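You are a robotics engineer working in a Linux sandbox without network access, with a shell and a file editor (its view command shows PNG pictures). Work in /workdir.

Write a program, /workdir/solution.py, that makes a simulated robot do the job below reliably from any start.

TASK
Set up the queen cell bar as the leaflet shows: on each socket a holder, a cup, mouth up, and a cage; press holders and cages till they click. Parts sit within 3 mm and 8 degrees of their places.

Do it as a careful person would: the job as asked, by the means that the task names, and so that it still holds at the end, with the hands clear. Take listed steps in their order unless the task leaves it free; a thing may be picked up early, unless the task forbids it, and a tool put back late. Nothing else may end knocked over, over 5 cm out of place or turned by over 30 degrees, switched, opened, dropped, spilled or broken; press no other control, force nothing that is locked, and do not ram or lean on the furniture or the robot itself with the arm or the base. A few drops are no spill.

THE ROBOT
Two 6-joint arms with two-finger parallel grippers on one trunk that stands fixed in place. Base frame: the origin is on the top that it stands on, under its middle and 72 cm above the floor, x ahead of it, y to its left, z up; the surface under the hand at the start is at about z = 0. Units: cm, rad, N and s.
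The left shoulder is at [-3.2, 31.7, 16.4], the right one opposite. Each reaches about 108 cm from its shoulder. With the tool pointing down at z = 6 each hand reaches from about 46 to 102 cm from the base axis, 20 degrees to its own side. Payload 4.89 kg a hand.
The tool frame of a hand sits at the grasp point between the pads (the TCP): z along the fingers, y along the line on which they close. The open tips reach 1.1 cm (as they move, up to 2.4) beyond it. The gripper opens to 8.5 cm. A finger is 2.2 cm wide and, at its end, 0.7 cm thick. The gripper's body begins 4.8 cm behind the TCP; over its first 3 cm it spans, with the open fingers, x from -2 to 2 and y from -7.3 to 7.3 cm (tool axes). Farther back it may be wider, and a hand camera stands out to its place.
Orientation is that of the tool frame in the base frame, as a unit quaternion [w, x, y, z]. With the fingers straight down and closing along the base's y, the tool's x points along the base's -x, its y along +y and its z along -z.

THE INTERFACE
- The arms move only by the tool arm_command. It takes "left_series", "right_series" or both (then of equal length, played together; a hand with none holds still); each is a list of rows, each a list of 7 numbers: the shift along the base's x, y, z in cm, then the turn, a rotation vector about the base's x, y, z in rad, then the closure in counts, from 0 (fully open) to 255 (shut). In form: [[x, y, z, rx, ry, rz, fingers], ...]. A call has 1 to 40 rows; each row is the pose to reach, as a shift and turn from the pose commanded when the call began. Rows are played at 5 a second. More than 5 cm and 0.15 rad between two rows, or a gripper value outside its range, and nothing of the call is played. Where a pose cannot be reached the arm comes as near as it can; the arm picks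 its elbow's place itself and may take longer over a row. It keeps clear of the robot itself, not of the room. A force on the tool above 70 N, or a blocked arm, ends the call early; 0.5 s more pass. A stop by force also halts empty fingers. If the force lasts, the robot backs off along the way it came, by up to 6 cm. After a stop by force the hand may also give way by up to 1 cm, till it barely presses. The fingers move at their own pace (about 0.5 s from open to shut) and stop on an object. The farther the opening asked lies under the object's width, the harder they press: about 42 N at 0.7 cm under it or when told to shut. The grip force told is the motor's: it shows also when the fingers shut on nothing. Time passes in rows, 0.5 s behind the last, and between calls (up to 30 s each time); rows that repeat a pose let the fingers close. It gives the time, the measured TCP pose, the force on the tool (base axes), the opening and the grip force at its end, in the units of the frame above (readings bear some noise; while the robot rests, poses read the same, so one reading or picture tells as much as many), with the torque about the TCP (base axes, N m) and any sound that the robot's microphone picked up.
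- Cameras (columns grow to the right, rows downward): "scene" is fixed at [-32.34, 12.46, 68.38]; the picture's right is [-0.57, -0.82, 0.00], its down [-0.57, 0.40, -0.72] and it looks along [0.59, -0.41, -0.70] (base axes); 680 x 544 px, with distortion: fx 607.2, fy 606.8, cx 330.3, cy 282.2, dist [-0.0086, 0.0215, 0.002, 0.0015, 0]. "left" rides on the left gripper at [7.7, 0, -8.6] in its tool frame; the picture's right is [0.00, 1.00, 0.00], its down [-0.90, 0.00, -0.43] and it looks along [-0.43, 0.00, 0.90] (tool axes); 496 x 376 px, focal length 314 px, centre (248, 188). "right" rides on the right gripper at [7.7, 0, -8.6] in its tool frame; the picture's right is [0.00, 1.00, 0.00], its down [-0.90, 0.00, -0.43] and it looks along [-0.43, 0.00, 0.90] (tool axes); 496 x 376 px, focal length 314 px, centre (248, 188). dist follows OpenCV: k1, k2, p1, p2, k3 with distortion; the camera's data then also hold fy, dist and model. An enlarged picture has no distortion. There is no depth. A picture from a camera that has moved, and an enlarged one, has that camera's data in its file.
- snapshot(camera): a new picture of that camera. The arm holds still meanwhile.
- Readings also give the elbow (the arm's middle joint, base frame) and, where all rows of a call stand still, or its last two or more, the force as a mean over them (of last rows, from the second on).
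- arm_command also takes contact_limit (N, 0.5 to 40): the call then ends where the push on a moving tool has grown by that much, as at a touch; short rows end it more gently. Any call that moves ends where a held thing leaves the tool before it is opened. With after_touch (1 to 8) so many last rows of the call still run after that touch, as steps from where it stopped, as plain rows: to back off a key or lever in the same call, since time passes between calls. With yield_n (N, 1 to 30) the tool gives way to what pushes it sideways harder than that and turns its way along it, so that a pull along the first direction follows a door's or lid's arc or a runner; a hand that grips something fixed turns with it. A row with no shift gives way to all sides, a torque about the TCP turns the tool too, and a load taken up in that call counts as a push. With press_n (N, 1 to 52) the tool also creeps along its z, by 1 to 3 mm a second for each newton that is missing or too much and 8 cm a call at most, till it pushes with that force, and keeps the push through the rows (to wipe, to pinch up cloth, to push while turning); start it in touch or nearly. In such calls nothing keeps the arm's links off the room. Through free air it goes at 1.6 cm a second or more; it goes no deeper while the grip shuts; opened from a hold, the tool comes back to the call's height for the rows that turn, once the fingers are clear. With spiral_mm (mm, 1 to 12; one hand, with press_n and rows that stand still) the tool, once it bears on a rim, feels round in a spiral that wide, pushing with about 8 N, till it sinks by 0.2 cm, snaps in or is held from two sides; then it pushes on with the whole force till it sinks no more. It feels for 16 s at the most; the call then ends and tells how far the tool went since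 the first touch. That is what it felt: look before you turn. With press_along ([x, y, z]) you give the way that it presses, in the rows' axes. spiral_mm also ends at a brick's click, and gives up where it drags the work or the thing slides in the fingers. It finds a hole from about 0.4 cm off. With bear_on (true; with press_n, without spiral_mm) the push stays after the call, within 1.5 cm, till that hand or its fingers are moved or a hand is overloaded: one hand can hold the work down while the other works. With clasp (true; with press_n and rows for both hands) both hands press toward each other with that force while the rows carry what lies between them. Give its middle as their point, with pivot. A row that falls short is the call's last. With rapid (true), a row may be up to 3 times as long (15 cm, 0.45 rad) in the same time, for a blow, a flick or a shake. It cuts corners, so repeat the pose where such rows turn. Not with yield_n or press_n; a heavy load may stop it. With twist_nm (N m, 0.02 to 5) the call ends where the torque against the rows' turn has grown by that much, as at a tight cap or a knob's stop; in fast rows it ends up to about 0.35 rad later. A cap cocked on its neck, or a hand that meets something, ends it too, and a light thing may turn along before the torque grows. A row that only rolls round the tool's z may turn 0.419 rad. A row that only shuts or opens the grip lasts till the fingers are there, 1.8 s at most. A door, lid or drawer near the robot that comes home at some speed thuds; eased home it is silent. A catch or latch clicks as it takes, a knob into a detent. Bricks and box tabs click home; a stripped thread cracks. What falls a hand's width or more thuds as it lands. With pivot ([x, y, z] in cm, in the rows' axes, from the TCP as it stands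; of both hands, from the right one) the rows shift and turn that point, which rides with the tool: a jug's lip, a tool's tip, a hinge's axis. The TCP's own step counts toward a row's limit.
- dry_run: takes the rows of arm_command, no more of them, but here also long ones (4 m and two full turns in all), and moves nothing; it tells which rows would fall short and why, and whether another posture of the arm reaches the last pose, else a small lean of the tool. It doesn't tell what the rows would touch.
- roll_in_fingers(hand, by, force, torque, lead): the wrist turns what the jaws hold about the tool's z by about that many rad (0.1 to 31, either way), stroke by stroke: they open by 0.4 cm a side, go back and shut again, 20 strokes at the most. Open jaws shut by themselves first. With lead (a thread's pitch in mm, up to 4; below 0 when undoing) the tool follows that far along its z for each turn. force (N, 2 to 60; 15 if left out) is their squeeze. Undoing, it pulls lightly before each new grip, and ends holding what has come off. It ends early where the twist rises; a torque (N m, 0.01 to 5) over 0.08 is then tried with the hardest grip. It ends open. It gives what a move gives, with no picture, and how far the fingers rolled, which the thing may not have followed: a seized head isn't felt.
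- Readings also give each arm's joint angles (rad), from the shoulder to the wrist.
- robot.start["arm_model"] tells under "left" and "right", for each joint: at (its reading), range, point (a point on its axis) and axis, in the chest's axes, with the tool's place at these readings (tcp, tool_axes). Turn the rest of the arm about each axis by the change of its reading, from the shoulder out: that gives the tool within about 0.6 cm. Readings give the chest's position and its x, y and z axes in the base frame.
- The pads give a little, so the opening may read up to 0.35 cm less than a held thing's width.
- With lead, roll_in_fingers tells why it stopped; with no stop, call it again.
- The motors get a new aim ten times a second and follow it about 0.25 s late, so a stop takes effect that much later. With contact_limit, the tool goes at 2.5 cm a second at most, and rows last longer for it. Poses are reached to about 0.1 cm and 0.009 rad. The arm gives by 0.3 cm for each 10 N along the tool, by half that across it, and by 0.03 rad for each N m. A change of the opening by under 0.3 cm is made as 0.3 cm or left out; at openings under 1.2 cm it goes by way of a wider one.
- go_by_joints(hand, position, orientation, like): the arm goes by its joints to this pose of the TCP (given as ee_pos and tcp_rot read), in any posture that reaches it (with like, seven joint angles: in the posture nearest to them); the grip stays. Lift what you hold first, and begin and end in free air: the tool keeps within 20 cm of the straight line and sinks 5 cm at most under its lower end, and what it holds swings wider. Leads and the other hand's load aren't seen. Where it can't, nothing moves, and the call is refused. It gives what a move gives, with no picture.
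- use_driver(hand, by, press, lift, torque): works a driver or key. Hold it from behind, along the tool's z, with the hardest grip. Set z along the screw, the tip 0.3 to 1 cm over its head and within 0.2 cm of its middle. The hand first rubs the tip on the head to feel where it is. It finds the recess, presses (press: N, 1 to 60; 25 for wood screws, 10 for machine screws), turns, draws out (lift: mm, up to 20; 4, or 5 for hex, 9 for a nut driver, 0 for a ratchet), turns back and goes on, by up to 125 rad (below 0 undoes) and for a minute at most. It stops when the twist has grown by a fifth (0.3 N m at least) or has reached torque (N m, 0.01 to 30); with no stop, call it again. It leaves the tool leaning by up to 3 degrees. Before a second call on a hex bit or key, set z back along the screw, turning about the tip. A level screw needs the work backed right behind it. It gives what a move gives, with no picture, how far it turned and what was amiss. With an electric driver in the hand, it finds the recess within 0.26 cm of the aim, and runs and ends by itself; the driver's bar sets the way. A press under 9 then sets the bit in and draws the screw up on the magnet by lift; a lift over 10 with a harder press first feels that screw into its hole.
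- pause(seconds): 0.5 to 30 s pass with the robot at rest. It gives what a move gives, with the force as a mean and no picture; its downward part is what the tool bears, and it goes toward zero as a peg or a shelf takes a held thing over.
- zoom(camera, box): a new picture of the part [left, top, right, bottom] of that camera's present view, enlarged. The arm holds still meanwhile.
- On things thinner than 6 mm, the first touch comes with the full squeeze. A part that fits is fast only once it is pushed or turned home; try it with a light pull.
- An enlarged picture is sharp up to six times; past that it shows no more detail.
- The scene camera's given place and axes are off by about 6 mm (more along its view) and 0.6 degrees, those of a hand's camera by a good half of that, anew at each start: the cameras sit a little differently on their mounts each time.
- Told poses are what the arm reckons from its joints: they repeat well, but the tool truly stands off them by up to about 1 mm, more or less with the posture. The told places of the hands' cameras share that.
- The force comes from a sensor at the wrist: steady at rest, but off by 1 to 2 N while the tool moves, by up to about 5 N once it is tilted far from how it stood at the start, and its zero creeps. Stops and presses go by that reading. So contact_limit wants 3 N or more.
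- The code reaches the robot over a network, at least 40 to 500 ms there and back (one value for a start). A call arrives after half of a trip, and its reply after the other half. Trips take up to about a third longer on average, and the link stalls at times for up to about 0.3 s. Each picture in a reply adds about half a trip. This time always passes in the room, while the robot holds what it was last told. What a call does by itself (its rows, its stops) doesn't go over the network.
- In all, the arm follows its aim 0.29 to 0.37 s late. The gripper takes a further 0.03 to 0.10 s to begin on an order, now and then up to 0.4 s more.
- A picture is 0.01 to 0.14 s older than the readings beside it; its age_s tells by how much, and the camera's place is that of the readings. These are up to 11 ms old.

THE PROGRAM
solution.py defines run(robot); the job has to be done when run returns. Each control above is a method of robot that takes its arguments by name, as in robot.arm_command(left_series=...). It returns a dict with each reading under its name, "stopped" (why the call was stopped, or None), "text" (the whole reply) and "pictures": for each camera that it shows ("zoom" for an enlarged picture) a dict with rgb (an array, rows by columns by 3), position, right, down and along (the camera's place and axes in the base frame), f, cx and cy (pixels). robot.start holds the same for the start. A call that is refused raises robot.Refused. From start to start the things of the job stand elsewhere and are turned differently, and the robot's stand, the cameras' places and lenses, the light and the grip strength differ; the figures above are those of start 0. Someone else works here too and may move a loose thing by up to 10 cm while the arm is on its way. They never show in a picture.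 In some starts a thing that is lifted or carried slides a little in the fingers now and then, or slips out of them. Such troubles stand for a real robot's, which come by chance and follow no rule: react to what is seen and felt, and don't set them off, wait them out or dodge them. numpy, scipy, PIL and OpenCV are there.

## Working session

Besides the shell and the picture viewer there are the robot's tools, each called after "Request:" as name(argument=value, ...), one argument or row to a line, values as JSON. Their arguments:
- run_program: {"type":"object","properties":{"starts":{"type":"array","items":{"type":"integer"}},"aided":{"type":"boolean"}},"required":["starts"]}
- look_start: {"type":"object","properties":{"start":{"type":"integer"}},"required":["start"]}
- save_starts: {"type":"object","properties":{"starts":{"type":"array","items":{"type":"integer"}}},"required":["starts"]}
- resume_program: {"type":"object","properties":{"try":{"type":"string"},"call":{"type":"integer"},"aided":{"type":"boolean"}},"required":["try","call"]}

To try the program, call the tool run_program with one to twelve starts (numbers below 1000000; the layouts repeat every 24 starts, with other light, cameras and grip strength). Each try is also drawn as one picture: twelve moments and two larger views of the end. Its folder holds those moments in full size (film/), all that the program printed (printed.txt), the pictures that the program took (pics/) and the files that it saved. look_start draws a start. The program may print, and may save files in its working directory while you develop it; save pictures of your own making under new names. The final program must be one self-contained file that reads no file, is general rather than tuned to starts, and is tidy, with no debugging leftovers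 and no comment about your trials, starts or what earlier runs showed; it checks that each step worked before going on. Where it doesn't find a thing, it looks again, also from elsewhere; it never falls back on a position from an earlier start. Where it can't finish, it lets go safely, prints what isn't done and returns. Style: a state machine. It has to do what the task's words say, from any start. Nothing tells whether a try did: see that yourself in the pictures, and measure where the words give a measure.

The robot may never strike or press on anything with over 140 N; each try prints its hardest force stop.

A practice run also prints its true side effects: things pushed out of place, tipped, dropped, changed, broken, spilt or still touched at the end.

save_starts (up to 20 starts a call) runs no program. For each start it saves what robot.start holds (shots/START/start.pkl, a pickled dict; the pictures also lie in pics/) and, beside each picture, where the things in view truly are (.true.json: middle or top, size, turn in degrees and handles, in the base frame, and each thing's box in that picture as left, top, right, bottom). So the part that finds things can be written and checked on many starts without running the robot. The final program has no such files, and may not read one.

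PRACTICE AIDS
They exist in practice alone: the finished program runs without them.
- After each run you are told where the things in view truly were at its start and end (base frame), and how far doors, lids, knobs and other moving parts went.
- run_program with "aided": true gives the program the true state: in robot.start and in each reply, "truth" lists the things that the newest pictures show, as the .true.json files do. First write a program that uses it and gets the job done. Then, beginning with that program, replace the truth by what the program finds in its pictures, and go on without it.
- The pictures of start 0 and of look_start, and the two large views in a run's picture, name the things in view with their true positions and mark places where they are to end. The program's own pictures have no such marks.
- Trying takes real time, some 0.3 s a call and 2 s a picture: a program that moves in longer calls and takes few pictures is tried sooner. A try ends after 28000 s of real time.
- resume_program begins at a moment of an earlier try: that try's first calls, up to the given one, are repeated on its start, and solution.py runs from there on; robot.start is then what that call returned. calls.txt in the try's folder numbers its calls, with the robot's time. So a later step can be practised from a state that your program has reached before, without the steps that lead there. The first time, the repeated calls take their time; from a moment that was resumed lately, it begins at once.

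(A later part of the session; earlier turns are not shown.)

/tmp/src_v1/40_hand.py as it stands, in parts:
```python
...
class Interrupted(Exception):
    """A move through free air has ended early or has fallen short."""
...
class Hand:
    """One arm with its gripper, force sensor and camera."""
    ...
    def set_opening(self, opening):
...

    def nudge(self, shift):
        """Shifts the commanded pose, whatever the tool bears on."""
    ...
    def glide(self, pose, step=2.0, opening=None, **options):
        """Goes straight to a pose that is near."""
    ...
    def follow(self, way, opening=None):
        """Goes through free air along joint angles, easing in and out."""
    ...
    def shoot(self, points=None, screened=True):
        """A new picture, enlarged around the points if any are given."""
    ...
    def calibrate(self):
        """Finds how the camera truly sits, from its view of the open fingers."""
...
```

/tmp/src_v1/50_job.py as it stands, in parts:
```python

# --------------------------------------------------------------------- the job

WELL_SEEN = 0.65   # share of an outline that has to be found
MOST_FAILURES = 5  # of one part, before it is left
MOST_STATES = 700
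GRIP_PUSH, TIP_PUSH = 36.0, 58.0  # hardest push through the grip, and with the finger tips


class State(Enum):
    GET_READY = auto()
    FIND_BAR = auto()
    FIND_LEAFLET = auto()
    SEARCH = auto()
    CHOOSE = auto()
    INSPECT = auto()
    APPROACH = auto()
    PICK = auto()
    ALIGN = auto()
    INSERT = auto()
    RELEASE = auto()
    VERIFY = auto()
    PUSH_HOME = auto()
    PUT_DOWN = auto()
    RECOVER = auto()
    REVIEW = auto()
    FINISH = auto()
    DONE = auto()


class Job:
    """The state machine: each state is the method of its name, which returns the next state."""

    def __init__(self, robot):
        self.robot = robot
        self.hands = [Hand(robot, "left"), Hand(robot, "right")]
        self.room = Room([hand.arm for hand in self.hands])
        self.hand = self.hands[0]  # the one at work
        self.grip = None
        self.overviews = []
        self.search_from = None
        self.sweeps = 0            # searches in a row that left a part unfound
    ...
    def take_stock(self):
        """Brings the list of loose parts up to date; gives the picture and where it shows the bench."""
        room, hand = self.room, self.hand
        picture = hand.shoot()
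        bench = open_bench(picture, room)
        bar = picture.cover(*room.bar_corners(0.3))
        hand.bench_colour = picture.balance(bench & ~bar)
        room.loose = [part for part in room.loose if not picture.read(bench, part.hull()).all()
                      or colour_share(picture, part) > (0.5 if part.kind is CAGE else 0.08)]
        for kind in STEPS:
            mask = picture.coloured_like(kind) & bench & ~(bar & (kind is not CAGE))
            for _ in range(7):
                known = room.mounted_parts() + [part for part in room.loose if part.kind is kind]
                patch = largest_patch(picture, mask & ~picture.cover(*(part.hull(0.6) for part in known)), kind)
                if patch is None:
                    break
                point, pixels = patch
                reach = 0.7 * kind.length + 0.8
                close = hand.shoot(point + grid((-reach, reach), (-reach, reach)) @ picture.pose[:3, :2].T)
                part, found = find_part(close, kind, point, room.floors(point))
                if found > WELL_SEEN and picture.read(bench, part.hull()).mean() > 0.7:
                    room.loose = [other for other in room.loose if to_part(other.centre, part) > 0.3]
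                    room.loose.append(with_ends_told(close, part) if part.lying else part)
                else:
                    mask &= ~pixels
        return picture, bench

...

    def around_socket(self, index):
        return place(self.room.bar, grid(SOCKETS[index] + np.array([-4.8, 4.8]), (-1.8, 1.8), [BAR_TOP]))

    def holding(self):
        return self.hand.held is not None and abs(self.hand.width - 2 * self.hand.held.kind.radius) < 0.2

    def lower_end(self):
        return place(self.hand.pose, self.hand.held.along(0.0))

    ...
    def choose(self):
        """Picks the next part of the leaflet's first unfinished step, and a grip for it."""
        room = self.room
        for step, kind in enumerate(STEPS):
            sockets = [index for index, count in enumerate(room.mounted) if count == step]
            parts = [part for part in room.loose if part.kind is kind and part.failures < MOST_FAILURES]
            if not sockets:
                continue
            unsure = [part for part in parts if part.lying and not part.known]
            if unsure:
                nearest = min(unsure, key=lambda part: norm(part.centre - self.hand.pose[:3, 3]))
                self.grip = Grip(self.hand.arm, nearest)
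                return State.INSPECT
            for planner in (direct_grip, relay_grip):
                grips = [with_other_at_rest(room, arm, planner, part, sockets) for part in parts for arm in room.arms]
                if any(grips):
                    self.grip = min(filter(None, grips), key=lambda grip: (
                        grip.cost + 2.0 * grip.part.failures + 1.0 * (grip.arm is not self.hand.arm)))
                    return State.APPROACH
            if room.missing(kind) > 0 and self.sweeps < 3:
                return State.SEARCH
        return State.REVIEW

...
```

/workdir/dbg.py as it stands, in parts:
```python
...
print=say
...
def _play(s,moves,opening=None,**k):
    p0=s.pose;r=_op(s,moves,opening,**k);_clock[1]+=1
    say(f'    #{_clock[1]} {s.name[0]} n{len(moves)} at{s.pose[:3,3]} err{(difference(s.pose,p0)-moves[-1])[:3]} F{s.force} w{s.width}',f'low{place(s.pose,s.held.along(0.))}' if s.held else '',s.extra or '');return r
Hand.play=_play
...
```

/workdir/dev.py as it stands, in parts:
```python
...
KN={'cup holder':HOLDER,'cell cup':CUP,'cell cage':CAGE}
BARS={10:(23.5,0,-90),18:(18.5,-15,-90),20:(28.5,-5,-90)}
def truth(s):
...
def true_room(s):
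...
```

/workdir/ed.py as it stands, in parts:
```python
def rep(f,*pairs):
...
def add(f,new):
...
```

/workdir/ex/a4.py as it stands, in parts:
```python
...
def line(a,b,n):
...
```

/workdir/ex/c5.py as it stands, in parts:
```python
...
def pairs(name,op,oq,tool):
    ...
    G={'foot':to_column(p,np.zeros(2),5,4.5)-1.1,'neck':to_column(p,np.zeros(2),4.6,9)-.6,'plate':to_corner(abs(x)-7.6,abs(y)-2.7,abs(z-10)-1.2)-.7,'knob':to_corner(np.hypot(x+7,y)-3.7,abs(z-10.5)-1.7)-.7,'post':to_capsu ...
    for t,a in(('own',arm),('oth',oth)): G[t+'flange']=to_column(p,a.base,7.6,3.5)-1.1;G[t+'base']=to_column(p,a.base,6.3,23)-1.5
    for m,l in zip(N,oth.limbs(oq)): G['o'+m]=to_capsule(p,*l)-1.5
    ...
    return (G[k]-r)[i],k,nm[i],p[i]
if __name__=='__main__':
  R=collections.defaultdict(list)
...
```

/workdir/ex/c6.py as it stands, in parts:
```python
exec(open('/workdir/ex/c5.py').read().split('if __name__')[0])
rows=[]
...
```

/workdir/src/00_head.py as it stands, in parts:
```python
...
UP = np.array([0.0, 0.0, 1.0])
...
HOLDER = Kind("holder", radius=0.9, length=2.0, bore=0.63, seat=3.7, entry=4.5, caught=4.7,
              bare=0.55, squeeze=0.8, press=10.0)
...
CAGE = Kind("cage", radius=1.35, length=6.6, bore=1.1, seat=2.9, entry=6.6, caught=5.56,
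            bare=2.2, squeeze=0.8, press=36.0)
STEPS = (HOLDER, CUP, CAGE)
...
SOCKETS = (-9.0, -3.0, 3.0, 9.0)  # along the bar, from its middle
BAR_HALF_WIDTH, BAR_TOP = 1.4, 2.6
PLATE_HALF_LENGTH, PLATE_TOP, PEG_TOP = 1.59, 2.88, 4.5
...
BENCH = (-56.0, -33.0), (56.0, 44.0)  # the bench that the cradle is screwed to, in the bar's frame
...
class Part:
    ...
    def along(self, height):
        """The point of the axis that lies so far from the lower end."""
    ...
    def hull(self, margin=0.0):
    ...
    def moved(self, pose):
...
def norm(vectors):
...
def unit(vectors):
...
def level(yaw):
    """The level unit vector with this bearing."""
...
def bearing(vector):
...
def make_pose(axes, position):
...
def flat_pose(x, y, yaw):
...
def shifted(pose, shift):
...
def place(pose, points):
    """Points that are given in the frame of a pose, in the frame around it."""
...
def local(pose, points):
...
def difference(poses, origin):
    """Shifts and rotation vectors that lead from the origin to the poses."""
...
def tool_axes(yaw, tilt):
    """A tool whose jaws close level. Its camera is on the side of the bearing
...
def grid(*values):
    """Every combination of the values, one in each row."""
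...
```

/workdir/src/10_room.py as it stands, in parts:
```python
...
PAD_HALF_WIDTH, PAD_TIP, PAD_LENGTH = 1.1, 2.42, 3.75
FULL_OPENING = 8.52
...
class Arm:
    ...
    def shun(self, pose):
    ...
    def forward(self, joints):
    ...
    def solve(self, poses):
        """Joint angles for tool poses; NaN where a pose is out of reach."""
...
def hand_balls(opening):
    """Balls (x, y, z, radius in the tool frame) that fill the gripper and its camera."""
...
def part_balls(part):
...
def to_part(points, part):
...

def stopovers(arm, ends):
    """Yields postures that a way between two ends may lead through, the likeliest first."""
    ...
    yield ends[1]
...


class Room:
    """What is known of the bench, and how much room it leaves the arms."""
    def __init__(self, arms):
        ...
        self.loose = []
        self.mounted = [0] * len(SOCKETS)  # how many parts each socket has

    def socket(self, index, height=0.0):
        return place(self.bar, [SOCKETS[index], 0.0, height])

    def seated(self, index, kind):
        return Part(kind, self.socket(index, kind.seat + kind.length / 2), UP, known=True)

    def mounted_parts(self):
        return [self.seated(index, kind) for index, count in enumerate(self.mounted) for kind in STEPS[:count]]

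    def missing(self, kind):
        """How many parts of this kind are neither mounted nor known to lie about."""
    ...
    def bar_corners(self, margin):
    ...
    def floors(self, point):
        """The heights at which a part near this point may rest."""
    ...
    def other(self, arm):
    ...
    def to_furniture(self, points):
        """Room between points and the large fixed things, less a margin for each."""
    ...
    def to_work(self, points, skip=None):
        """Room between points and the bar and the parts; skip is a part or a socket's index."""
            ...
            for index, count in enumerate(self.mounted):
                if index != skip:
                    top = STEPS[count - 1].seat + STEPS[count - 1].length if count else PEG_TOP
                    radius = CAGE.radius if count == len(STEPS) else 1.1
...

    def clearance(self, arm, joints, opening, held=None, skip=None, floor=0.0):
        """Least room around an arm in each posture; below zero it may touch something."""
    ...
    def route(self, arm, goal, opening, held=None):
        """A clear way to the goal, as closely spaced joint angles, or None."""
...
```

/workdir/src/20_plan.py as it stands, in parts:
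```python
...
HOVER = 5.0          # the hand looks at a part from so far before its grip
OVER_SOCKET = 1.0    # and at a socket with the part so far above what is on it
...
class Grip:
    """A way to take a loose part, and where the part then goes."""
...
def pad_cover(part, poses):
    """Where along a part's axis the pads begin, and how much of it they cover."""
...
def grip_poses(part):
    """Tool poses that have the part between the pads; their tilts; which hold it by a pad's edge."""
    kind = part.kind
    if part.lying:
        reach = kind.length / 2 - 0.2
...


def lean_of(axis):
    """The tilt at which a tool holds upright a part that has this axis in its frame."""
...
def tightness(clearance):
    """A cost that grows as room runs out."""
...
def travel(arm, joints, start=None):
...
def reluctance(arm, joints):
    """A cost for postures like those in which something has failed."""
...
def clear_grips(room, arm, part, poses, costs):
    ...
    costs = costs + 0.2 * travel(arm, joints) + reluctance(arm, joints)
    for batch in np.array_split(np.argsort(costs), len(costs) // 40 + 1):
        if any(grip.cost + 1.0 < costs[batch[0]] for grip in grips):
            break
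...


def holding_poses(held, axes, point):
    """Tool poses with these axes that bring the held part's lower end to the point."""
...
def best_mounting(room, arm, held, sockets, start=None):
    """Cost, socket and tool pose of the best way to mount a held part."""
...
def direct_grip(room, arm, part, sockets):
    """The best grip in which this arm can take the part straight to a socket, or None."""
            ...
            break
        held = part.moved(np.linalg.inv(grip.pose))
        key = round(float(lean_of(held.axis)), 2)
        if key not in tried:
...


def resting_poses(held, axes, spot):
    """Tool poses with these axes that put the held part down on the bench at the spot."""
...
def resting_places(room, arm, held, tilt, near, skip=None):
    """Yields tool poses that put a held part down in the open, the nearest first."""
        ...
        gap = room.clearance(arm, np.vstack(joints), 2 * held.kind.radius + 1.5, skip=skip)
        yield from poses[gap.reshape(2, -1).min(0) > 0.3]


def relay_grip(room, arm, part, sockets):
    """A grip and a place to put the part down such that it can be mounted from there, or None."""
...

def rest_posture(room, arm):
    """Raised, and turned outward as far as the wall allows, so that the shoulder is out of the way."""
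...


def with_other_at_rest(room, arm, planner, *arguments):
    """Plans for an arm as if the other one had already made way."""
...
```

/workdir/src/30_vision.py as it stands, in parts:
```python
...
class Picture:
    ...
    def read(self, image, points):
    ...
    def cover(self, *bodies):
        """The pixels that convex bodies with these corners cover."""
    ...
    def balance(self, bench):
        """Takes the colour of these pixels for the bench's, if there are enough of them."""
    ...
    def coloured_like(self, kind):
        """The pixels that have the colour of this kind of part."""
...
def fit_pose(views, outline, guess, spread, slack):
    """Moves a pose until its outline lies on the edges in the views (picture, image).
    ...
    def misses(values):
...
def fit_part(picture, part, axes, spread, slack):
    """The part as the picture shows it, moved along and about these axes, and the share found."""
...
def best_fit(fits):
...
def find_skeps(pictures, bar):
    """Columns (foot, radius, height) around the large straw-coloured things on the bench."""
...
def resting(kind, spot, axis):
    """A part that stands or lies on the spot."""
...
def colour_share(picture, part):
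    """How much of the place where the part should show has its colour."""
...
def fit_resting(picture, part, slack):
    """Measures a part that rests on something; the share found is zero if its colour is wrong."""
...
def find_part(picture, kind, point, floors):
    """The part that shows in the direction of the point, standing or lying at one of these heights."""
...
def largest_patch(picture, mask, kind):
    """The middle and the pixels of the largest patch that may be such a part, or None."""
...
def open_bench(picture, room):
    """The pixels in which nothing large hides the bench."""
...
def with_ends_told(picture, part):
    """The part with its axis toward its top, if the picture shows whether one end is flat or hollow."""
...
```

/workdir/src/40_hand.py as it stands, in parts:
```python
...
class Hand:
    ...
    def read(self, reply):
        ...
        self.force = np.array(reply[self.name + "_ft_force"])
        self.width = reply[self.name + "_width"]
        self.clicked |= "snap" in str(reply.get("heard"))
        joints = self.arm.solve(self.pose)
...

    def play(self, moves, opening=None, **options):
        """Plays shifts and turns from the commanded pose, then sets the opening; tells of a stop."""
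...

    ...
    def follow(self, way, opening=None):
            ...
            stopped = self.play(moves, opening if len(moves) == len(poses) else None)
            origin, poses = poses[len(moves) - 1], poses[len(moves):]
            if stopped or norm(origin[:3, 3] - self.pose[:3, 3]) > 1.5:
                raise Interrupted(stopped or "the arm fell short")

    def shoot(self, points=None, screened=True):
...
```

```bash
cd /workdir && python3 - <<'E'
from ed import *
rep('40','''        self.width = reply[self.name + "_width"]
''','''        self.width, self.squeeze = reply[self.name + "_width"], reply[self.name + "_grasp_force"]
''','''            origin, poses = poses[len(moves) - 1], poses[len(moves):]
            if stopped or norm(origin[:3, 3] - self.pose[:3, 3]) > 1.5:
                raise Interrupted(stopped or "the arm fell short")
''','''            misses = norm(difference(poses[:len(moves)], self.pose) * (1, 1, 1, 10, 10, 10))
            if stopped or misses[-1] > 0.8:
                self.arm.shun(poses[min(misses.argmin() + 1, len(moves) - 1)])
                raise Interrupted(stopped or "the arm fell short")
            origin, poses = poses[len(moves) - 1], poses[len(moves):]
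''','''    def play(self,''','''    def holding(self):
        return (self.held is not None and self.squeeze > 5.0
                and -0.4 < self.width - 2 * self.held.kind.radius < 0.25)

    def play(self,''')
rep('20','''    kind = part.kind
    poses, _, by_edge''','''    if part.lying and not part.known:
        return None
    kind = part.kind
    poses, _, by_edge''',"        held = part.moved(np.linalg.inv(grip.pose))\n        tilt =","        held = replace(part.moved(np.linalg.inv(grip.pose)), known=True)\n        tilt =",
"len(costs) // 40 + 1):\n        if any(","len(costs) // 40 + 1):\n        if any(")
open('src/50_job.py','w').write('''

# --------------------------------------------------------------------- the job

WELL_SEEN = 0.65   # share of an outline that has to be found
MOST_ROUNDS = 110  # of choosing a part or recovering
TIP_PUSH = 58.0    # hardest push with the finger tips


class State(Enum):
    GET_READY = auto()
    FIND_BAR = auto()
    FIND_LEAFLET = auto()
    SEARCH = auto()
    CHOOSE = auto()
    INSPECT = auto()
    APPROACH = auto()
    PICK = auto()
    ALIGN = auto()
    INSERT = auto()
    RELEASE = auto()
    VERIFY = auto()
    PUSH_HOME = auto()
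    REVIEW = auto()
    PUT_DOWN = auto()
    RECOVER = auto()
    LET_GO = auto()
    FINISH = auto()
    DONE = auto()


class Job:
    """The state machine: each state is the method of its name, which returns the next state."""

    def __init__(self, robot):
        self.robot = robot
        self.hands = [Hand(robot, "left"), Hand(robot, "right")]
        self.room = Room([hand.arm for hand in self.hands])
        self.hand = self.hands[0]  # the one at work
        self.grip = None           # of the part in work
        self.overviews = []
        self.lost = []             # parts that were not where they had been seen
        self.search_from = None
        self.sweeps = 0            # searches in a row that left a part unfound
        self.rounds = 0
        self.attempts = 0          # of the present step with the part in work
        self.reviewed = 0          # steps of the leaflet that have been looked over
        self.unloaded = 0.0        # the force reading in free air

    def run(self):
        state = State.GET_READY
        while state is not State.DONE:
            try:
                state = getattr(self, state.name.lower())()
            except (Interrupted, self.robot.Refused) as trouble:
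                print(f"{state.name} was interrupted: {trouble}")
                state = State.RECOVER
        for index, count in enumerate(self.room.mounted):
            lacking = ", ".join(kind.name for kind in STEPS[count:])
            print(f"Socket {index + 1}:", f"not done: {lacking}" if lacking else "complete")

    # Moving

    def move(self, hand, joints, opening=None):
        way = None if np.isnan(joints).any() else self.room.route(hand.arm, joints, hand.width, hand.held)
        if way is None:
            hand.arm.shun(hand.arm.forward(joints))
            raise Interrupted("there is no clear way")
        hand.follow(way, opening)

    def rest(self, hand):
        posture = rest_posture(self.room, hand.arm)
        if travel(hand.arm, posture) > 0.2:
            self.move(hand, posture, FULL_OPENING)

    def use(self, arm):
        """Gives the work to this arm; the other one makes way."""
        for hand in self.hands:
            if hand.arm is arm:
                self.hand = hand
            else:
                self.rest(hand)

    def look_at(self, target, distance, directions=(UP,), tolerance=0.6):
        """Brings a hand's camera to a view of the target; tells whether that has worked."""
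        views = [(*with_other_at_rest(self.room, hand.arm, viewing_posture, hand.mount, target,
                                      distance, directions, tolerance), hand) for hand in self.hands]
        cost, joints, hand = min(views, key=lambda view: view[0] + (view[2] is not self.hand))
        if not np.isfinite(cost):
            return False
        try:
            self.use(hand.arm)
            self.move(hand, joints, FULL_OPENING)
        except Interrupted as trouble:
            print(f"A view was given up: {trouble}")
            return False
        return True

    def over_socket(self, height):
        """The tool pose that holds the part on the socket's axis, its lower end at this height."""
        held = self.hand.held
        axes = tool_axes(bearing(self.grip.target[:3, 0]), lean_of(held.axis))
        return holding_poses(held, axes, self.room.socket(self.grip.socket, height))

    def push(self, limit, lowest):
        """Pushes down in small steps, giving way sideways, till it clicks; then eases off."""
        hand, clicked = self.hand, self.hand.clicked
        for _ in range(24):
            load = hand.force - self.unloaded
            if hand.clicked != clicked or load[2] > limit or hand.pose[2, 3] < lowest:
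                break
            step = np.clip((limit - load[2]) / 45, 0.12, 0.3 if hand.held else 0.5)
            hand.nudge(np.r_[0.008 * load[:2], -step])
        for _ in range(4):
            load = hand.force - self.unloaded
            if load[2] < 5.0:
                break
            hand.nudge(load[2] / 33 * UP)

    # Measuring

    def measure_bar(self, picture, slack):
        """Corrects the bar's pose by this picture; tells whether the bar was seen."""
        picture.screens = np.vstack([picture.screens, *map(part_balls, self.room.mounted_parts())])
        pose, found = fit_pose([(picture, picture.rgb)], bar_outline, self.room.bar,
                               (slack, slack, 0, 0, 0, 0.02 * slack), slack)
        if found > 0.5:
            self.room.bar = pose
        return found > 0.5

    def measure_held(self, picture):
        """Corrects where the part sits in the fingers; tells whether it was seen."""
        hand = self.hand
        guess, jaws = hand.held.moved(hand.pose), hand.pose[:3, 1]
        axes = np.column_stack([np.cross(jaws, guess.axis), jaws, guess.axis])
        part, found = fit_part(picture, guess, axes, (0, 0.05, 0.4, 0, 0.003, 0), 0.9)
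        free, better = fit_part(picture, part, axes, (0.3, 0.05, 0.4, 0, 0.03, 0), 0.7)
        if better > found + 0.2:
            part, found = free, better
        if found > 0.4:
            hand.held = part.moved(np.linalg.inv(hand.pose))
        return found > 0.4

    def measure_seated(self, index, kind):
        """The part of this kind on a socket, from the present view; None if it isn't seen."""
        part = self.room.seated(index, kind)
        picture = self.hand.shoot(np.vstack([part.hull(0.8), self.room.around_socket(index)]))
        seen, found = fit_part(picture, part, np.eye(3), (0.02, 0.02, 0.6, 0.02, 0.02, 0), 0.7)
        placed = norm((seen.centre - part.centre)[:2]) < 0.45 and seen.axis[2] > np.cos(0.35)
        return seen if found > 0.55 and placed and colour_share(picture, seen) > 0.2 else None

    def look_for_seated(self, index, kind):
        """The same, but before it gives None it also looks from two other places."""
        room = self.room
        beside_bar = [unit(UP + side * room.bar[:3, 1]) for side in (0.8, -0.8)]
        seen = self.measure_seated(index, kind)
        for distance in (28.0, 21.0):
            if seen is None and self.look_at(room.socket(index, kind.entry), distance, beside_bar, 0.35):
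                self.measure_bar(self.hand.shoot(room.around_socket(index)), 0.5)
                seen = self.measure_seated(index, kind)
                if seen is None:
                    self.hand.arm.shun(self.hand.pose)
        return seen

    def take_stock(self):
        """Brings the list of loose parts up to date; gives the picture and its view of the bench."""
        room, hand = self.room, self.hand
        picture = hand.shoot()
        bench = open_bench(picture, room)
        bar = picture.cover(*room.bar_corners(0.3))
        hand.bench_colour = picture.balance(bench & ~bar)
        room.loose = [part for part in room.loose if not picture.read(bench, part.hull()).all()
                      or colour_share(picture, part) > (0.5 if part.kind is CAGE else 0.08)]
        for kind in STEPS:
            mask = picture.coloured_like(kind) & bench & ~(bar & (kind is not CAGE))
            for _ in range(7):
                known = room.mounted_parts() + [part for part in room.loose if part.kind is kind]
                patch = largest_patch(picture, mask & ~picture.cover(*(p.hull(0.6) for p in known)), kind)
                if patch is None:
                    break
                part = self.examine(picture, kind, patch[0])
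                if part is not None and picture.read(bench, part.hull()).mean() > 0.7:
                    room.loose = [other for other in room.loose if not overlap(other, part)] + [part]
                else:
                    mask &= ~patch[1]
        return picture, bench

    def examine(self, picture, kind, point):
        """The part of this kind that an enlarged picture shows around a point, or None."""
        corners = (0.7 * kind.length + 0.8) * grid((-1, 1), (-1, 1)) @ picture.pose[:3, :2].T
        close = self.hand.shoot(point + corners)
        part, found = find_part(close, kind, point, self.room.floors(point))
        if found < WELL_SEEN:
            return None
        part.failures = max((old.failures for old in self.lost if overlap(old, part)), default=0)
        return with_ends_told(close, part) if part.lying and kind is CAGE else part

    # Setbacks

    def fail(self, weight=1.0):
        self.grip.part.failures += weight

    def lose(self, near):
        """Gives up what was known of the part in work, so that it is looked for."""
        self.fail()
        self.lost.append(self.grip.part)
        self.room.loose = [part for part in self.room.loose if part is not self.grip.part]
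        self.hand.held, self.grip, self.search_from = None, None, near
        return State.SEARCH

    # The states

    def get_ready(self):
        """Raises the hands and finds how their cameras sit."""
        for hand in self.hands:
            for roll in (0.0, 0.7, -0.7):
                self.move(hand, rest_posture(self.room, hand.arm) + (0, 0, 0, 0, 0, roll), FULL_OPENING)
                if hand.calibrate():
                    break
            self.overviews.append((hand, hand.shoot()))
        return State.FIND_BAR

    def find_bar(self):
        finds = [(*find_bar(picture), picture) for _, picture in self.overviews]
        for spot in grid([25, 50], [0, -25, 25], [BAR_TOP]):
            if best_fit(finds)[1] < 0.7 and self.look_at(spot, 62.0):
                picture = self.hand.shoot()
                self.overviews.append((self.hand, picture))
                finds.append((*find_bar(picture), picture))
        for self.room.bar, match, picture in sorted(finds, key=lambda find: -find[1]):
            if match > 0.6 and self.measure_bar(picture, 1.0):
                self.search_from = self.room.bar[:3, 3]
                return State.FIND_LEAFLET
        print("The bar was not found.")
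        self.room.bar = None
        return State.FINISH

    def find_leaflet(self):
        """Finds the leaflet's stand and other large things, to keep clear of them."""
        room = self.room
        for spot in place(room.bar, grid([0, 25, -25], [10], [2])):
            if self.look_at(spot, 62.0):
                self.overviews.append((self.hand, self.hand.shoot()))
            for hand, picture in self.overviews:
                hand.bench_colour = picture.balance(open_bench(picture, room))
            pictures = [picture for _, picture in self.overviews]
            room.leaflet, room.bulky = find_leaflet(pictures, room.bar), find_skeps(pictures, room.bar)
            if room.leaflet is not None:
                break
        return State.SEARCH

    def search(self):
        """Looks the bench over, outward from search_from, till every part is accounted for."""
        room = self.room
        spots = grid(*(np.arange(low + 2, high, 3) for low, high in zip(*BENCH)), [1.4])
        order = np.argsort(norm((spots - local(room.bar, self.search_from)) * (1, 1.6, 0)))
        spots = place(room.bar, spots[order])
        spots = spots[room.to_furniture(spots) > 0]
        direction = unit(UP + 0.5 * level(2.4 * self.sweeps) * bool(self.sweeps))
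        while len(spots) and any(room.missing(kind) > 0 for kind in STEPS):
            unseen = norm(spots - spots[0]) > 3.5
            if self.look_at(spots[0], 36.0 if self.sweeps else 48.0, [direction], 0.8):
                picture, bench = self.take_stock()
                unseen &= picture.read(cv2.erode(np.uint8(bench), np.ones((11, 11))), spots) < 0.5
            spots = spots[unseen]
        self.sweeps = self.sweeps + 1 if any(room.missing(kind) > 0 for kind in STEPS) else 0
        return State.CHOOSE

    def choose(self):
        """Picks the next part of the leaflet's first unfinished step, and a grip for it."""
        room, self.grip = self.room, None
        self.rounds += 1
        if self.rounds > MOST_ROUNDS:
            return State.FINISH
        if min(room.mounted) > self.reviewed:
            return State.REVIEW
        for step, kind in enumerate(STEPS):
            sockets = room.sockets_for(kind)
            if not sockets:
                continue
            parts = [part for part in room.loose if part.kind is kind and part.failures < MOST_FAILURES]
            unsure = [part for part in parts if part.lying and not part.known and part.looks < 3]
            if unsure:
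                nearest = min(unsure, key=lambda part: norm(part.centre - self.hand.pose[:3, 3]))
                self.grip = Grip(self.hand.arm, nearest)
                return State.INSPECT
            self.grip = best_grip(room, self.hand.arm, parts, sockets)
            if self.grip is not None:
                return State.APPROACH
            for part in parts:
                part.failures = MOST_FAILURES
            if room.missing(kind) > 0 and self.sweeps < 3:
                return State.SEARCH
        return State.FINISH

    def inspect(self):
        """Looks into one end of a lying part."""
        part = self.grip.part
        part.looks += 1
        if self.look_at(part.centre, 25.0, [unit(UP + side * part.axis) for side in (1.2, -1.2)], 0.3):
            picture = self.hand.shoot(part.hull(1.0))
            seen, found = fit_resting(picture, part, 0.7)
            seen = with_ends_told(picture, seen)
            if found < WELL_SEEN or not seen.known:
                self.hand.arm.shun(self.hand.pose)
            if found < WELL_SEEN:
                return self.lose(part.centre)
            part.centre, part.axis, part.known = seen.centre, seen.axis, seen.known
        return State.CHOOSE

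    def approach(self):
        """Goes to just before the grip, and checks that the part and its neighbours haven't moved."""
        room, grip, part = self.room, self.grip, self.grip.part
        self.use(grip.arm)
        self.move(self.hand, grip.arm.solve(shifted(grip.pose, grip.approach)), grip.opening)
        self.take_stock()
        picture = self.hand.shoot(part.hull(1.0))
        seen, found = fit_resting(picture, part, 0.7)
        if part not in room.loose or found < WELL_SEEN:
            grip.arm.shun(grip.pose)
            return self.lose(part.centre)
        turn = np.cross(part.axis, seen.axis)[2]
        grip.pose = flat_pose(*seen.centre[:2], turn) @ flat_pose(*-part.centre[:2], 0.0) @ grip.pose
        if norm(seen.centre - part.centre) > 0.8 or abs(turn) > 0.15:
            seen.known = False
        seen = with_ends_told(picture, seen)
        as_planned = seen.axis @ part.axis > 0 and (seen.known or not seen.lying or grip.socket is None)
        part.centre, part.axis, part.known = seen.centre, seen.axis, seen.known
        gap = room.clearance(grip.arm, grip.arm.solve(grip.pose), grip.opening, skip=part)
        if as_planned and gap > -0.05:
            return State.PICK
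        self.fail(0.5)
        return State.CHOOSE

    def pick(self):
        hand, grip, kind = self.hand, self.grip, self.grip.part.kind
        hand.glide(grip.pose, 0.5, contact_limit=6.0)
        if norm(hand.pose[:3, 3] - grip.pose[:3, 3]) < 0.35:
            hand.set_opening(2 * kind.radius - kind.squeeze)
            held = grip.part.moved(np.linalg.inv(hand.pose))
            hand.held = replace(held, centre=held.centre * (1, 0, 1), axis=unit(held.axis * (1, 0, 1)))
        if hand.holding():
            self.room.loose.remove(grip.part)
            self.attempts, hand.clicked = 0, False
        else:
            hand.held = None
            hand.arm.shun(grip.pose)
            hand.set_opening(grip.opening)
        hand.glide(shifted(grip.pose, grip.approach), 1.5)
        if not hand.holding():
            return State.RECOVER
        return State.PUT_DOWN if grip.socket is None else State.ALIGN

    def align(self):
        """Holds the part over the socket, and measures both from one place till they are in line."""
        hand, room, index, kind = self.hand, self.room, self.grip.socket, self.grip.part.kind
        height = kind.entry + OVER_SOCKET
        self.move(hand, hand.arm.solve(self.over_socket(height)))
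        for _ in range(4):
            if not hand.holding():
                return State.RECOVER
            part = hand.held.moved(hand.pose)
            picture = hand.shoot(room.around_socket(index))
            picture.screens = np.vstack([picture.screens, part_balls(part)])
            seen = self.measure_bar(picture, 0.5) & self.measure_held(hand.shoot(part.hull(0.8), False))
            move = difference(self.over_socket(height), hand.pose)
            begin, _ = pad_cover(hand.held, np.eye(4)[None])
            seated = hand.arm.solve(self.over_socket(kind.seat))
            if begin < 0.5 * kind.bare or room.clearance(hand.arm, seated, hand.width, skip=index) < 0:
                break
            if seen and norm(move[:2]) < 0.35 and norm(move[3:]) < 0.06:
                return State.INSERT
            hand.glide(self.over_socket(height + 0.7 * (not seen)))
        hand.arm.shun(hand.pose)
        self.fail()
        return State.PUT_DOWN

    def insert(self):
        """Lowers the part onto the socket and presses it on, as hard as the grip allows."""
        hand, kind = self.hand, self.grip.part.kind
        hand.glide(self.over_socket(kind.entry + 0.4))
        self.unloaded = hand.force
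        if hand.holding():
            hand.glide(self.over_socket(kind.seat), 0.2, contact_limit=4.0)
        if not hand.holding():
            return State.RECOVER
        if place(hand.pose, hand.held.along(0.0))[2] > kind.caught:
            hand.glide(self.over_socket(kind.entry + OVER_SOCKET))
            self.attempts += 1
            self.fail(0.4)
            return State.ALIGN if self.attempts < 2 else State.PUT_DOWN
        if kind.press:
            self.push(kind.press, self.over_socket(kind.seat - 0.4)[2, 3])
        return State.RELEASE

    def release(self):
        hand, kind = self.hand, self.grip.part.kind
        hand.held, self.attempts = None, 0
        hand.set_opening(2 * kind.radius + 1.0)
        hand.glide(shifted(hand.pose, (HOVER + 1.0) * UP), 1.5)
        return State.VERIFY

    def verify(self):
        """A part is mounted when it is seen straight on its seat and, if it should, has clicked."""
        room, index, kind = self.room, self.grip.socket, self.grip.part.kind
        clicked = any(hand.clicked for hand in self.hands)
        room.unfinished.add(index)
        seen = self.look_for_seated(index, kind)
        if seen is None:
            room.unfinished.remove(index)
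            return self.lose(room.socket(index))
        home = seen.along(0.0)[2] < kind.seat + 0.25 and seen.axis[2] > np.cos(np.radians(5))
        if home and (clicked or not kind.press) or (home or clicked) and self.attempts >= 2:
            room.unfinished.remove(index)
            room.mounted[index] += 1
            return State.CHOOSE
        self.attempts += 1
        return State.PUSH_HOME if self.attempts <= 3 else State.CHOOSE

    def push_home(self):
        """Presses on the part's top with the finger tips."""
        self.use(self.grip.arm)
        hand, room, index, kind = self.hand, self.room, self.grip.socket, self.grip.part.kind
        opening = 0.7 * (kind is HOLDER)
        yaws = np.radians(np.arange(0, 360, 15))
        poses = make_pose(tool_axes(yaws, 0 * yaws), room.socket(index, kind.seat + kind.length + PAD_TIP))
        joints = hand.arm.solve(poses)
        gaps = room.clearance(hand.arm, joints, opening, skip=index)
        home = poses[np.argmin(tightness(gaps) + travel(hand.arm, joints) + reluctance(hand.arm, joints))]
        self.move(hand, hand.arm.solve(shifted(home, 2.5 * UP)), opening)
        self.unloaded = hand.force
        hand.glide(home, 0.2, contact_limit=4.0)
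        if kind.press:
            self.push(TIP_PUSH, home[2, 3] - 0.5)
        hand.glide(shifted(home, HOVER * UP), 1.5, 2 * kind.radius + 1.5)
        return State.VERIFY

    def review(self):
        """After each step of the leaflet: checks that its part is still on every socket."""
        room = self.room
        beside_bar = [unit(UP + side * room.bar[:3, 1]) for side in (0.8, -0.8)]
        self.look_at(place(room.bar, [0, 0, PEG_TOP]), 28.0, beside_bar, 0.35)
        for index, count in enumerate(room.mounted):
            if self.look_for_seated(index, STEPS[count - 1]) is None:
                room.mounted[index] -= 1
                self.search_from = room.socket(index)
        self.reviewed = min(room.mounted)
        return State.SEARCH

    def put_down(self):
        """Brings the held part to an open place, to be taken anew."""
        hand, grip = self.hand, self.grip
        if grip.socket is not None or grip.target is None:
            planned = lean_of(grip.part.axis @ grip.pose[:3, :3])
            tilt = lean_of(grip.pose[2, :3]) + lean_of(hand.held.axis) - planned
            places = resting_places(self.room, hand.arm, hand.held, tilt, hand.pose[:3, 3])
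            grip.socket, grip.target, hand.held.known = None, next(places, grip.pose), False
        target, grip.target = grip.target, None
        self.move(hand, hand.arm.solve(shifted(target, HOVER * UP)))
        return State.LET_GO

    def let_go(self):
        """Lowers the held part straight down till it rests on something, and opens the fingers."""
        hand, kind = self.hand, self.grip.part.kind
        part = hand.held.moved(hand.pose)
        spot = part.centre * (1, 1, 0)
        hand.glide(resting_poses(hand.held, hand.pose[None, :3, :3], spot)[0], 0.35, contact_limit=4.0)
        axis = unit(part.axis * ((1, 1, 0) if part.lying else UP))
        self.room.loose.append(replace(resting(kind, spot, axis), known=part.known,
                                       failures=self.grip.part.failures + 0.5))
        hand.held, self.grip = None, None
        hand.set_opening(2 * kind.radius + 1.5)
        hand.glide(shifted(hand.pose, HOVER * UP), 1.5)
        return State.CHOOSE

    def recover(self):
        """After a stop or a failed grip: sets down what is still held, looks for what is not."""
        hand, room, grip = self.hand, self.room, self.grip
        self.rounds += 1
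        if self.rounds > MOST_ROUNDS + 10:
            return State.DONE
        if room.bar is None:
            return State.GET_READY
        if grip is None:
            return State.CHOOSE
        self.fail()
        if grip.part in room.loose:
            return State.CHOOSE
        if hand.holding():
            self.attempts += 1
            return State.PUT_DOWN if self.attempts < 6 else State.LET_GO
        if grip.socket in room.unfinished:
            return State.VERIFY
        if grip.socket is not None and norm((hand.pose[:3, 3] - room.socket(grip.socket))[:2]) < 4.0:
            return State.RELEASE
        return self.lose(hand.pose[:3, 3])

    def finish(self):
        for hand in self.hands:
            self.rest(hand)
        return State.DONE


def run(robot):
    Job(robot).run()
''')
rep('50',"for step, kind in enumerate(STEPS):\n            sockets","for kind in STEPS:\n            sockets")
rep('10','''  # how many parts each socket has
''','''  # how many parts each socket has
        self.unfinished = set()            # sockets with one more part, which isn't home
''','''    def seated(self''','''    def around_socket(self, index):
        return place(self.bar, grid(SOCKETS[index] + np.array([-4.8, 4.8]), (-1.8, 1.8), [BAR_TOP]))

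    def sockets_for(self, kind):
        return [index for index, count in enumerate(self.mounted)
                if count == STEPS.index(kind) and index not in self.unfinished]

    def seated(self''','''        return [self.seated(index, kind) for index, count in enumerate(self.mounted) for kind in STEPS[:count]]
''','''        return [self.seated(index, kind) for index, count in enumerate(self.mounted)
                for kind in STEPS[:count + (index in self.unfinished)]]
''','''                if index != skip:
''','''                count += index in self.unfinished
                if index != skip:
''','''def stopovers(''','''def overlap(part, other):
    return to_part(part.centre, other) < 0.3


def stopovers(''')
rep('20','''def rest_posture(''','''def best_grip(room, working_arm, parts, sockets):
    """The grip to go on with: one that leads straight to a socket, if there is any."""
    for planner in (direct_grip, relay_grip):
        grips = [with_other_at_rest(room, arm, planner, part, sockets)
                 for part in parts for arm in room.arms]
        if any(grips):
            return min(filter(None, grips), key=lambda grip: (
                grip.cost + 2.0 * grip.part.failures + 1.0 * (grip.arm is not working_arm)))
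    return None


def rest_posture(''',"        yield from poses[gap.reshape(2, -1).min(0) > 0.3]","        yield from poses[(gap.reshape(2, -1).min(0) > 0.3) & (reluctance(arm, joints[1]) < 1.0)]")
rep('50',"self.attempts, hand.clicked = 0, False","self.attempts, hand.clicked = 0, False","        clicked = any(hand.clicked for hand in self.hands)\n","        clicked = any(hand.clicked and hand.arm is self.grip.arm for hand in self.hands)\n")
s=open('dbg.py').read().replace("w{s.width}'","w{s.width}/{s.squeeze:.0f}'").replace('CAP=520','CAP=750');open('dbg.py','w').write(s)
E
cat > ex/t1.py <<'E'
exec(open('dev.py').read())
for s in map(int,sys.argv[1:]):
    room=true_room(s);out=[];t0=time.time()
    for a in room.arms: a.joints=rest_posture(room,a)
    for li,kind in enumerate(STEPS):
        room.mounted=[li]*4
        for p in [p for p in room.loose if p.kind is kind]:
            r='';c=99
            for a in room.arms:
                g=direct_grip(room,a,p,range(4))
                if g:
                    c=min(c,g.cost)
                    q0=a.joints;h=p.moved(np.linalg.inv(g.pose));q=a.solve(shifted(g.pose,g.approach));w=room.route(a,q,g.opening);a.joints=q
                    w2=room.route(a,a.solve(shifted(g.target,(kind.entry-kind.seat+1)*UP)),2*kind.radius,h);a.joints=q0
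                    ns=sum(best_mounting(room,a,h,[k])[1] is not None for k in range(4))
                    r+=f"{a.name[0]}{g.cost:.0f}/{np.degrees(lean_of(g.pose[2,:3])):.0f}"+('' if ns==4 else f's{ns}')+('' if w is not None else '!1')+('' if w2 is not None else '!2')
            if not r:
                r='RELAY:'+''.join(a.name[0] for a in room.arms if relay_grip(room,a,p,range(4)))
            if c>4 or '!' in r: out.append(f'{kind.name}({p.centre[0]:.0f},{p.centre[1]:.0f}){r}')
        room.loose=[p for p in room.loose if p.kind is not kind]
    print(s,' '.join(out),f'{time.time()-t0:.0f}s',flush=True)
E
sed -i 's/18:(18.5,-15,-90)/18:(23.5,-15,-90)/' dev.py
export OMP_NUM_THREADS=1 OPENBLAS_NUM_THREADS=1; (python3 ex/t1.py $(seq 0 11) > /tmp/a.txt 2>&1 & python3 ex/t1.py $(seq 12 23) > /tmp/b.txt 2>&1; wait); cat /tmp/a.txt /tmp/b.txt
```

```text
0 holder(-5,-6)l5/-35r6/-35 11s
1 cage(34,-44)RELAY:lr cage(16,-5)RELAY:lr 15s
2  11s
3  7s
4 cage(37,-51)RELAY:lr cage(42,-22)l4/33 cage(19,-31)RELAY:lr 9s
5 holder(9,31)r7/-25 10s
6 cage(5,-12)RELAY:lr 11s
7 cage(22,-22)RELAY:lr 13s
8  8s
9 cage(38,-50)RELAY:r cage(19,-32)RELAY:lr cage(38,-15)r4/33 12s
10 cage(23,-34)RELAY:lr 10s
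11 cage(45,-22)r4/33 cage(41,-61)RELAY:r cage(31,-56)RELAY:r 12s
12 cage(40,-26)RELAY: 12s
13 cage(66,-24)RELAY:r cage(61,-34)r4/33 14s
14 cup(16,-36)RELAY: cage(18,-34)RELAY:r 9s
15  15s
16 cage(16,-20)RELAY:lr cage(42,-41)RELAY:lr 18s
17 cage(23,-41)RELAY:lr 13s
18 cage(20,-37)RELAY:lr 13s
19 cage(40,-33)RELAY:lr 13s
20 cage(23,-15)RELAY: 9s
21 cage(20,-30)l4/33s3 cage(35,-42)RELAY:lr 9s
22 holder(18,-39)l5/-12r5/-35 cage(30,-41)RELAY:lr cage(17,-33)RELAY:lr 8s
23 holder(9,1)RELAY:r holder(-3,8)l2/-12r6/-35!1!2 cage(26,-46)RELAY:r cage(17,-33)RELAY:lr 25s
```

```bash
cd /workdir && cat > ex/t2.py <<'E'
exec(open('/workdir/ex/c5.py').read().split('if __name__')[0].replace('-1.5','-2.0').replace('-1.3','-2').replace('7.6,3.5)-1.1','8.3,6.8)-2'))
for s,xy in ((12,(40,-26)),(14,(16,-36)),(20,(23,-15)),(23,(9,1))):
    r=true_room(s)
    for a in r.arms: a.joints=rest_posture(r,a)
    p=min(r.loose,key=lambda p:norm(p.centre[:2]-xy));li=STEPS.index(p.kind);r.mounted=[li]*4;r.loose=[q for q in r.loose if STEPS.index(q.kind)>=li]
    print(s,p.centre,'bar',local(r.bar,p.centre),p.axis@r.bar[:3,:3],'leaf',local(r.leaflet,p.centre)[:2],'near',[(q.kind.name,q.centre[:2]-p.centre[:2]) for q in r.loose if 0<norm(q.centre-p.centre)<8])
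    poses,tilt,edge=grip_poses(p);_,cov=pad_cover(p,poses)
    for a in r.arms:
        op=2*p.kind.radius+.8;g=r.clearance(a,a.solve(poses),op,skip=p);g[cov<min(.4*p.kind.length,1.4)]=-9
        for i in np.argsort(-g)[:2]:
            if g[i]<-8: continue
            b=hand_balls(op);pts=place(poses[i],b[:,:3]);w=r.to_work(pts,p)-b[:,3];f=r.to_furniture(pts)-b[:,3]
            print('  ',a.name,f'g{g[i]:.2f} tilt{np.degrees(tilt[i]):.0f} e{edge[i]} yaw{np.degrees(bearing(poses[i][:3,0])):.0f} work{w.min():.2f}',b[w.argmin()],f'furn{f.min():.2f}',b[f.argmin()],[str(x)[:9] for x in pairs(a.name,op,r.other(a).joints,poses[i])[:3]])
E
python3 ex/t2.py
```

```text
12 [ 40.2  -25.9    1.35] bar [11.74  6.65  1.35] [ 0.94 -0.34  0.  ] leaf [22.08 -8.89] near [('cage', array([4.6, 1.8]))]
   left g-0.16 tilt15 e0.0 yaw-65 work-0.16 [0.   2.5  1.14 0.65] furn4.46 [-0.7  -4.15 -2.71  0.9 ] ['4.4383732', 'ownbase', 'ua']
   left g-0.16 tilt-15 e0.0 yaw115 work-0.16 [ 0.   -2.5   1.14  0.65] furn4.46 [ 0.7   4.15 -2.71  0.9 ] ['4.4383732', 'ownbase', 'ua']
   right g-0.11 tilt45 e0.0 yaw-65 work-0.11 [0.   2.5  1.14 0.65] furn3.47 [-0.7  -6.1  -7.11  0.9 ] ['1.1785224', 'fa', 'cam']
   right g-0.11 tilt51 e0.0 yaw-65 work-0.11 [0.   2.5  1.14 0.65] furn3.10 [-0.7  -6.1  -7.11  0.9 ] ['0.0353930', 'fa', 'cam']
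14 [ 15.5 -36.5   0.8] bar [  1.77 -18.31   0.8 ] [0. 0. 1.] leaf [ -2.25 -44.54] near [('cage', array([2.6, 3. ]))]
   left g-0.04 tilt-12 e1.0 yaw30 work0.21 [ 0.75 -1.35  1.3   0.35] furn0.12 [-4.3  0.9 -9.3  1.5] ['0.0390910', 'othbase', 'back']
   left g-0.04 tilt-25 e1.0 yaw45 work-0.04 [0.75 1.35 0.5  0.35] furn0.06 [-0.75 -1.35  2.05  0.35] ['0.0837282', 'othflange', 'pad']
   right g-0.30 tilt45 e1.0 yaw-150 work0.01 [-0.7  1.9 -1.9  0.9] furn-0.30 [ 0.75 -1.35  2.05  0.35] ['-0.278156', 'ownflange', 'pad']
   right g-0.45 tilt35 e1.0 yaw-135 work-0.45 [-0.75 -1.35 -0.4   0.35] furn0.13 [0.75 1.35 2.05 0.35] ['0.0570180', 'sh', 'cam']
20 [ 22.7  -15.4    1.35] bar [10.4  -5.8   1.35] [-0.99 -0.14  0.  ] leaf [ 15.3  -31.91] near []
   left g-0.48 tilt39 e0.0 yaw-82 work-0.48 [ 0.7  -5.17 -4.91  0.9 ] furn7.59 [-0.7   6.1  -7.11  0.9 ] ['4.1739086', 'ownbase', 'ua']
   left g-0.52 tilt57 e0.0 yaw-82 work-0.52 [-0.75 -2.1   1.94  0.35] furn7.35 [-0.7   6.1  -7.11  0.9 ] ['4.5631028', 'ownbase', 'ua']
   right g-0.48 tilt39 e0.0 yaw-82 work-0.48 [ 0.7  -5.17 -4.91  0.9 ] furn7.59 [-0.7   6.1  -7.11  0.9 ] ['3.1483379', 'fa', 'cam']
   right g-0.52 tilt57 e0.0 yaw-82 work-0.52 [-0.75 -2.1   1.94  0.35] furn7.35 [-0.7   6.1  -7.11  0.9 ] ['2.6082909', 'fa', 'cam']
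23 [9.4 0.7 1. ] bar [-18.88   3.61   1.  ] [0. 0. 1.] leaf [-18.76 -16.34] near []
   left g-0.14 tilt25 e1.0 yaw-105 work-0.14 [ 0.75 -1.65  2.02  0.35] furn0.40 [ 0.    1.45 -4.6   1.9 ] ['0.4038915', 'plate', 'in1']
   left g-0.14 tilt-25 e1.0 yaw75 work-0.14 [-0.75  1.65  2.02  0.35] furn-0.09 [-4.3 -0.9 -9.3  1.5] ['-0.087489', 'plate', 'back']
   right g-0.08 tilt35 e1.0 yaw-105 work-0.08 [ 0.75 -1.65  2.02  0.35] furn0.90 [ 0.7   3.7  -2.63  0.9 ] ['0.9025761', 'foot', 'f1']
   right g-0.11 tilt45 e0.0 yaw-105 work-0.11 [-0.75 -1.65  2.02  0.35] furn0.71 [ 0.7   3.7  -2.63  0.9 ] ['0.7114985', 'foot', 'f1']
```

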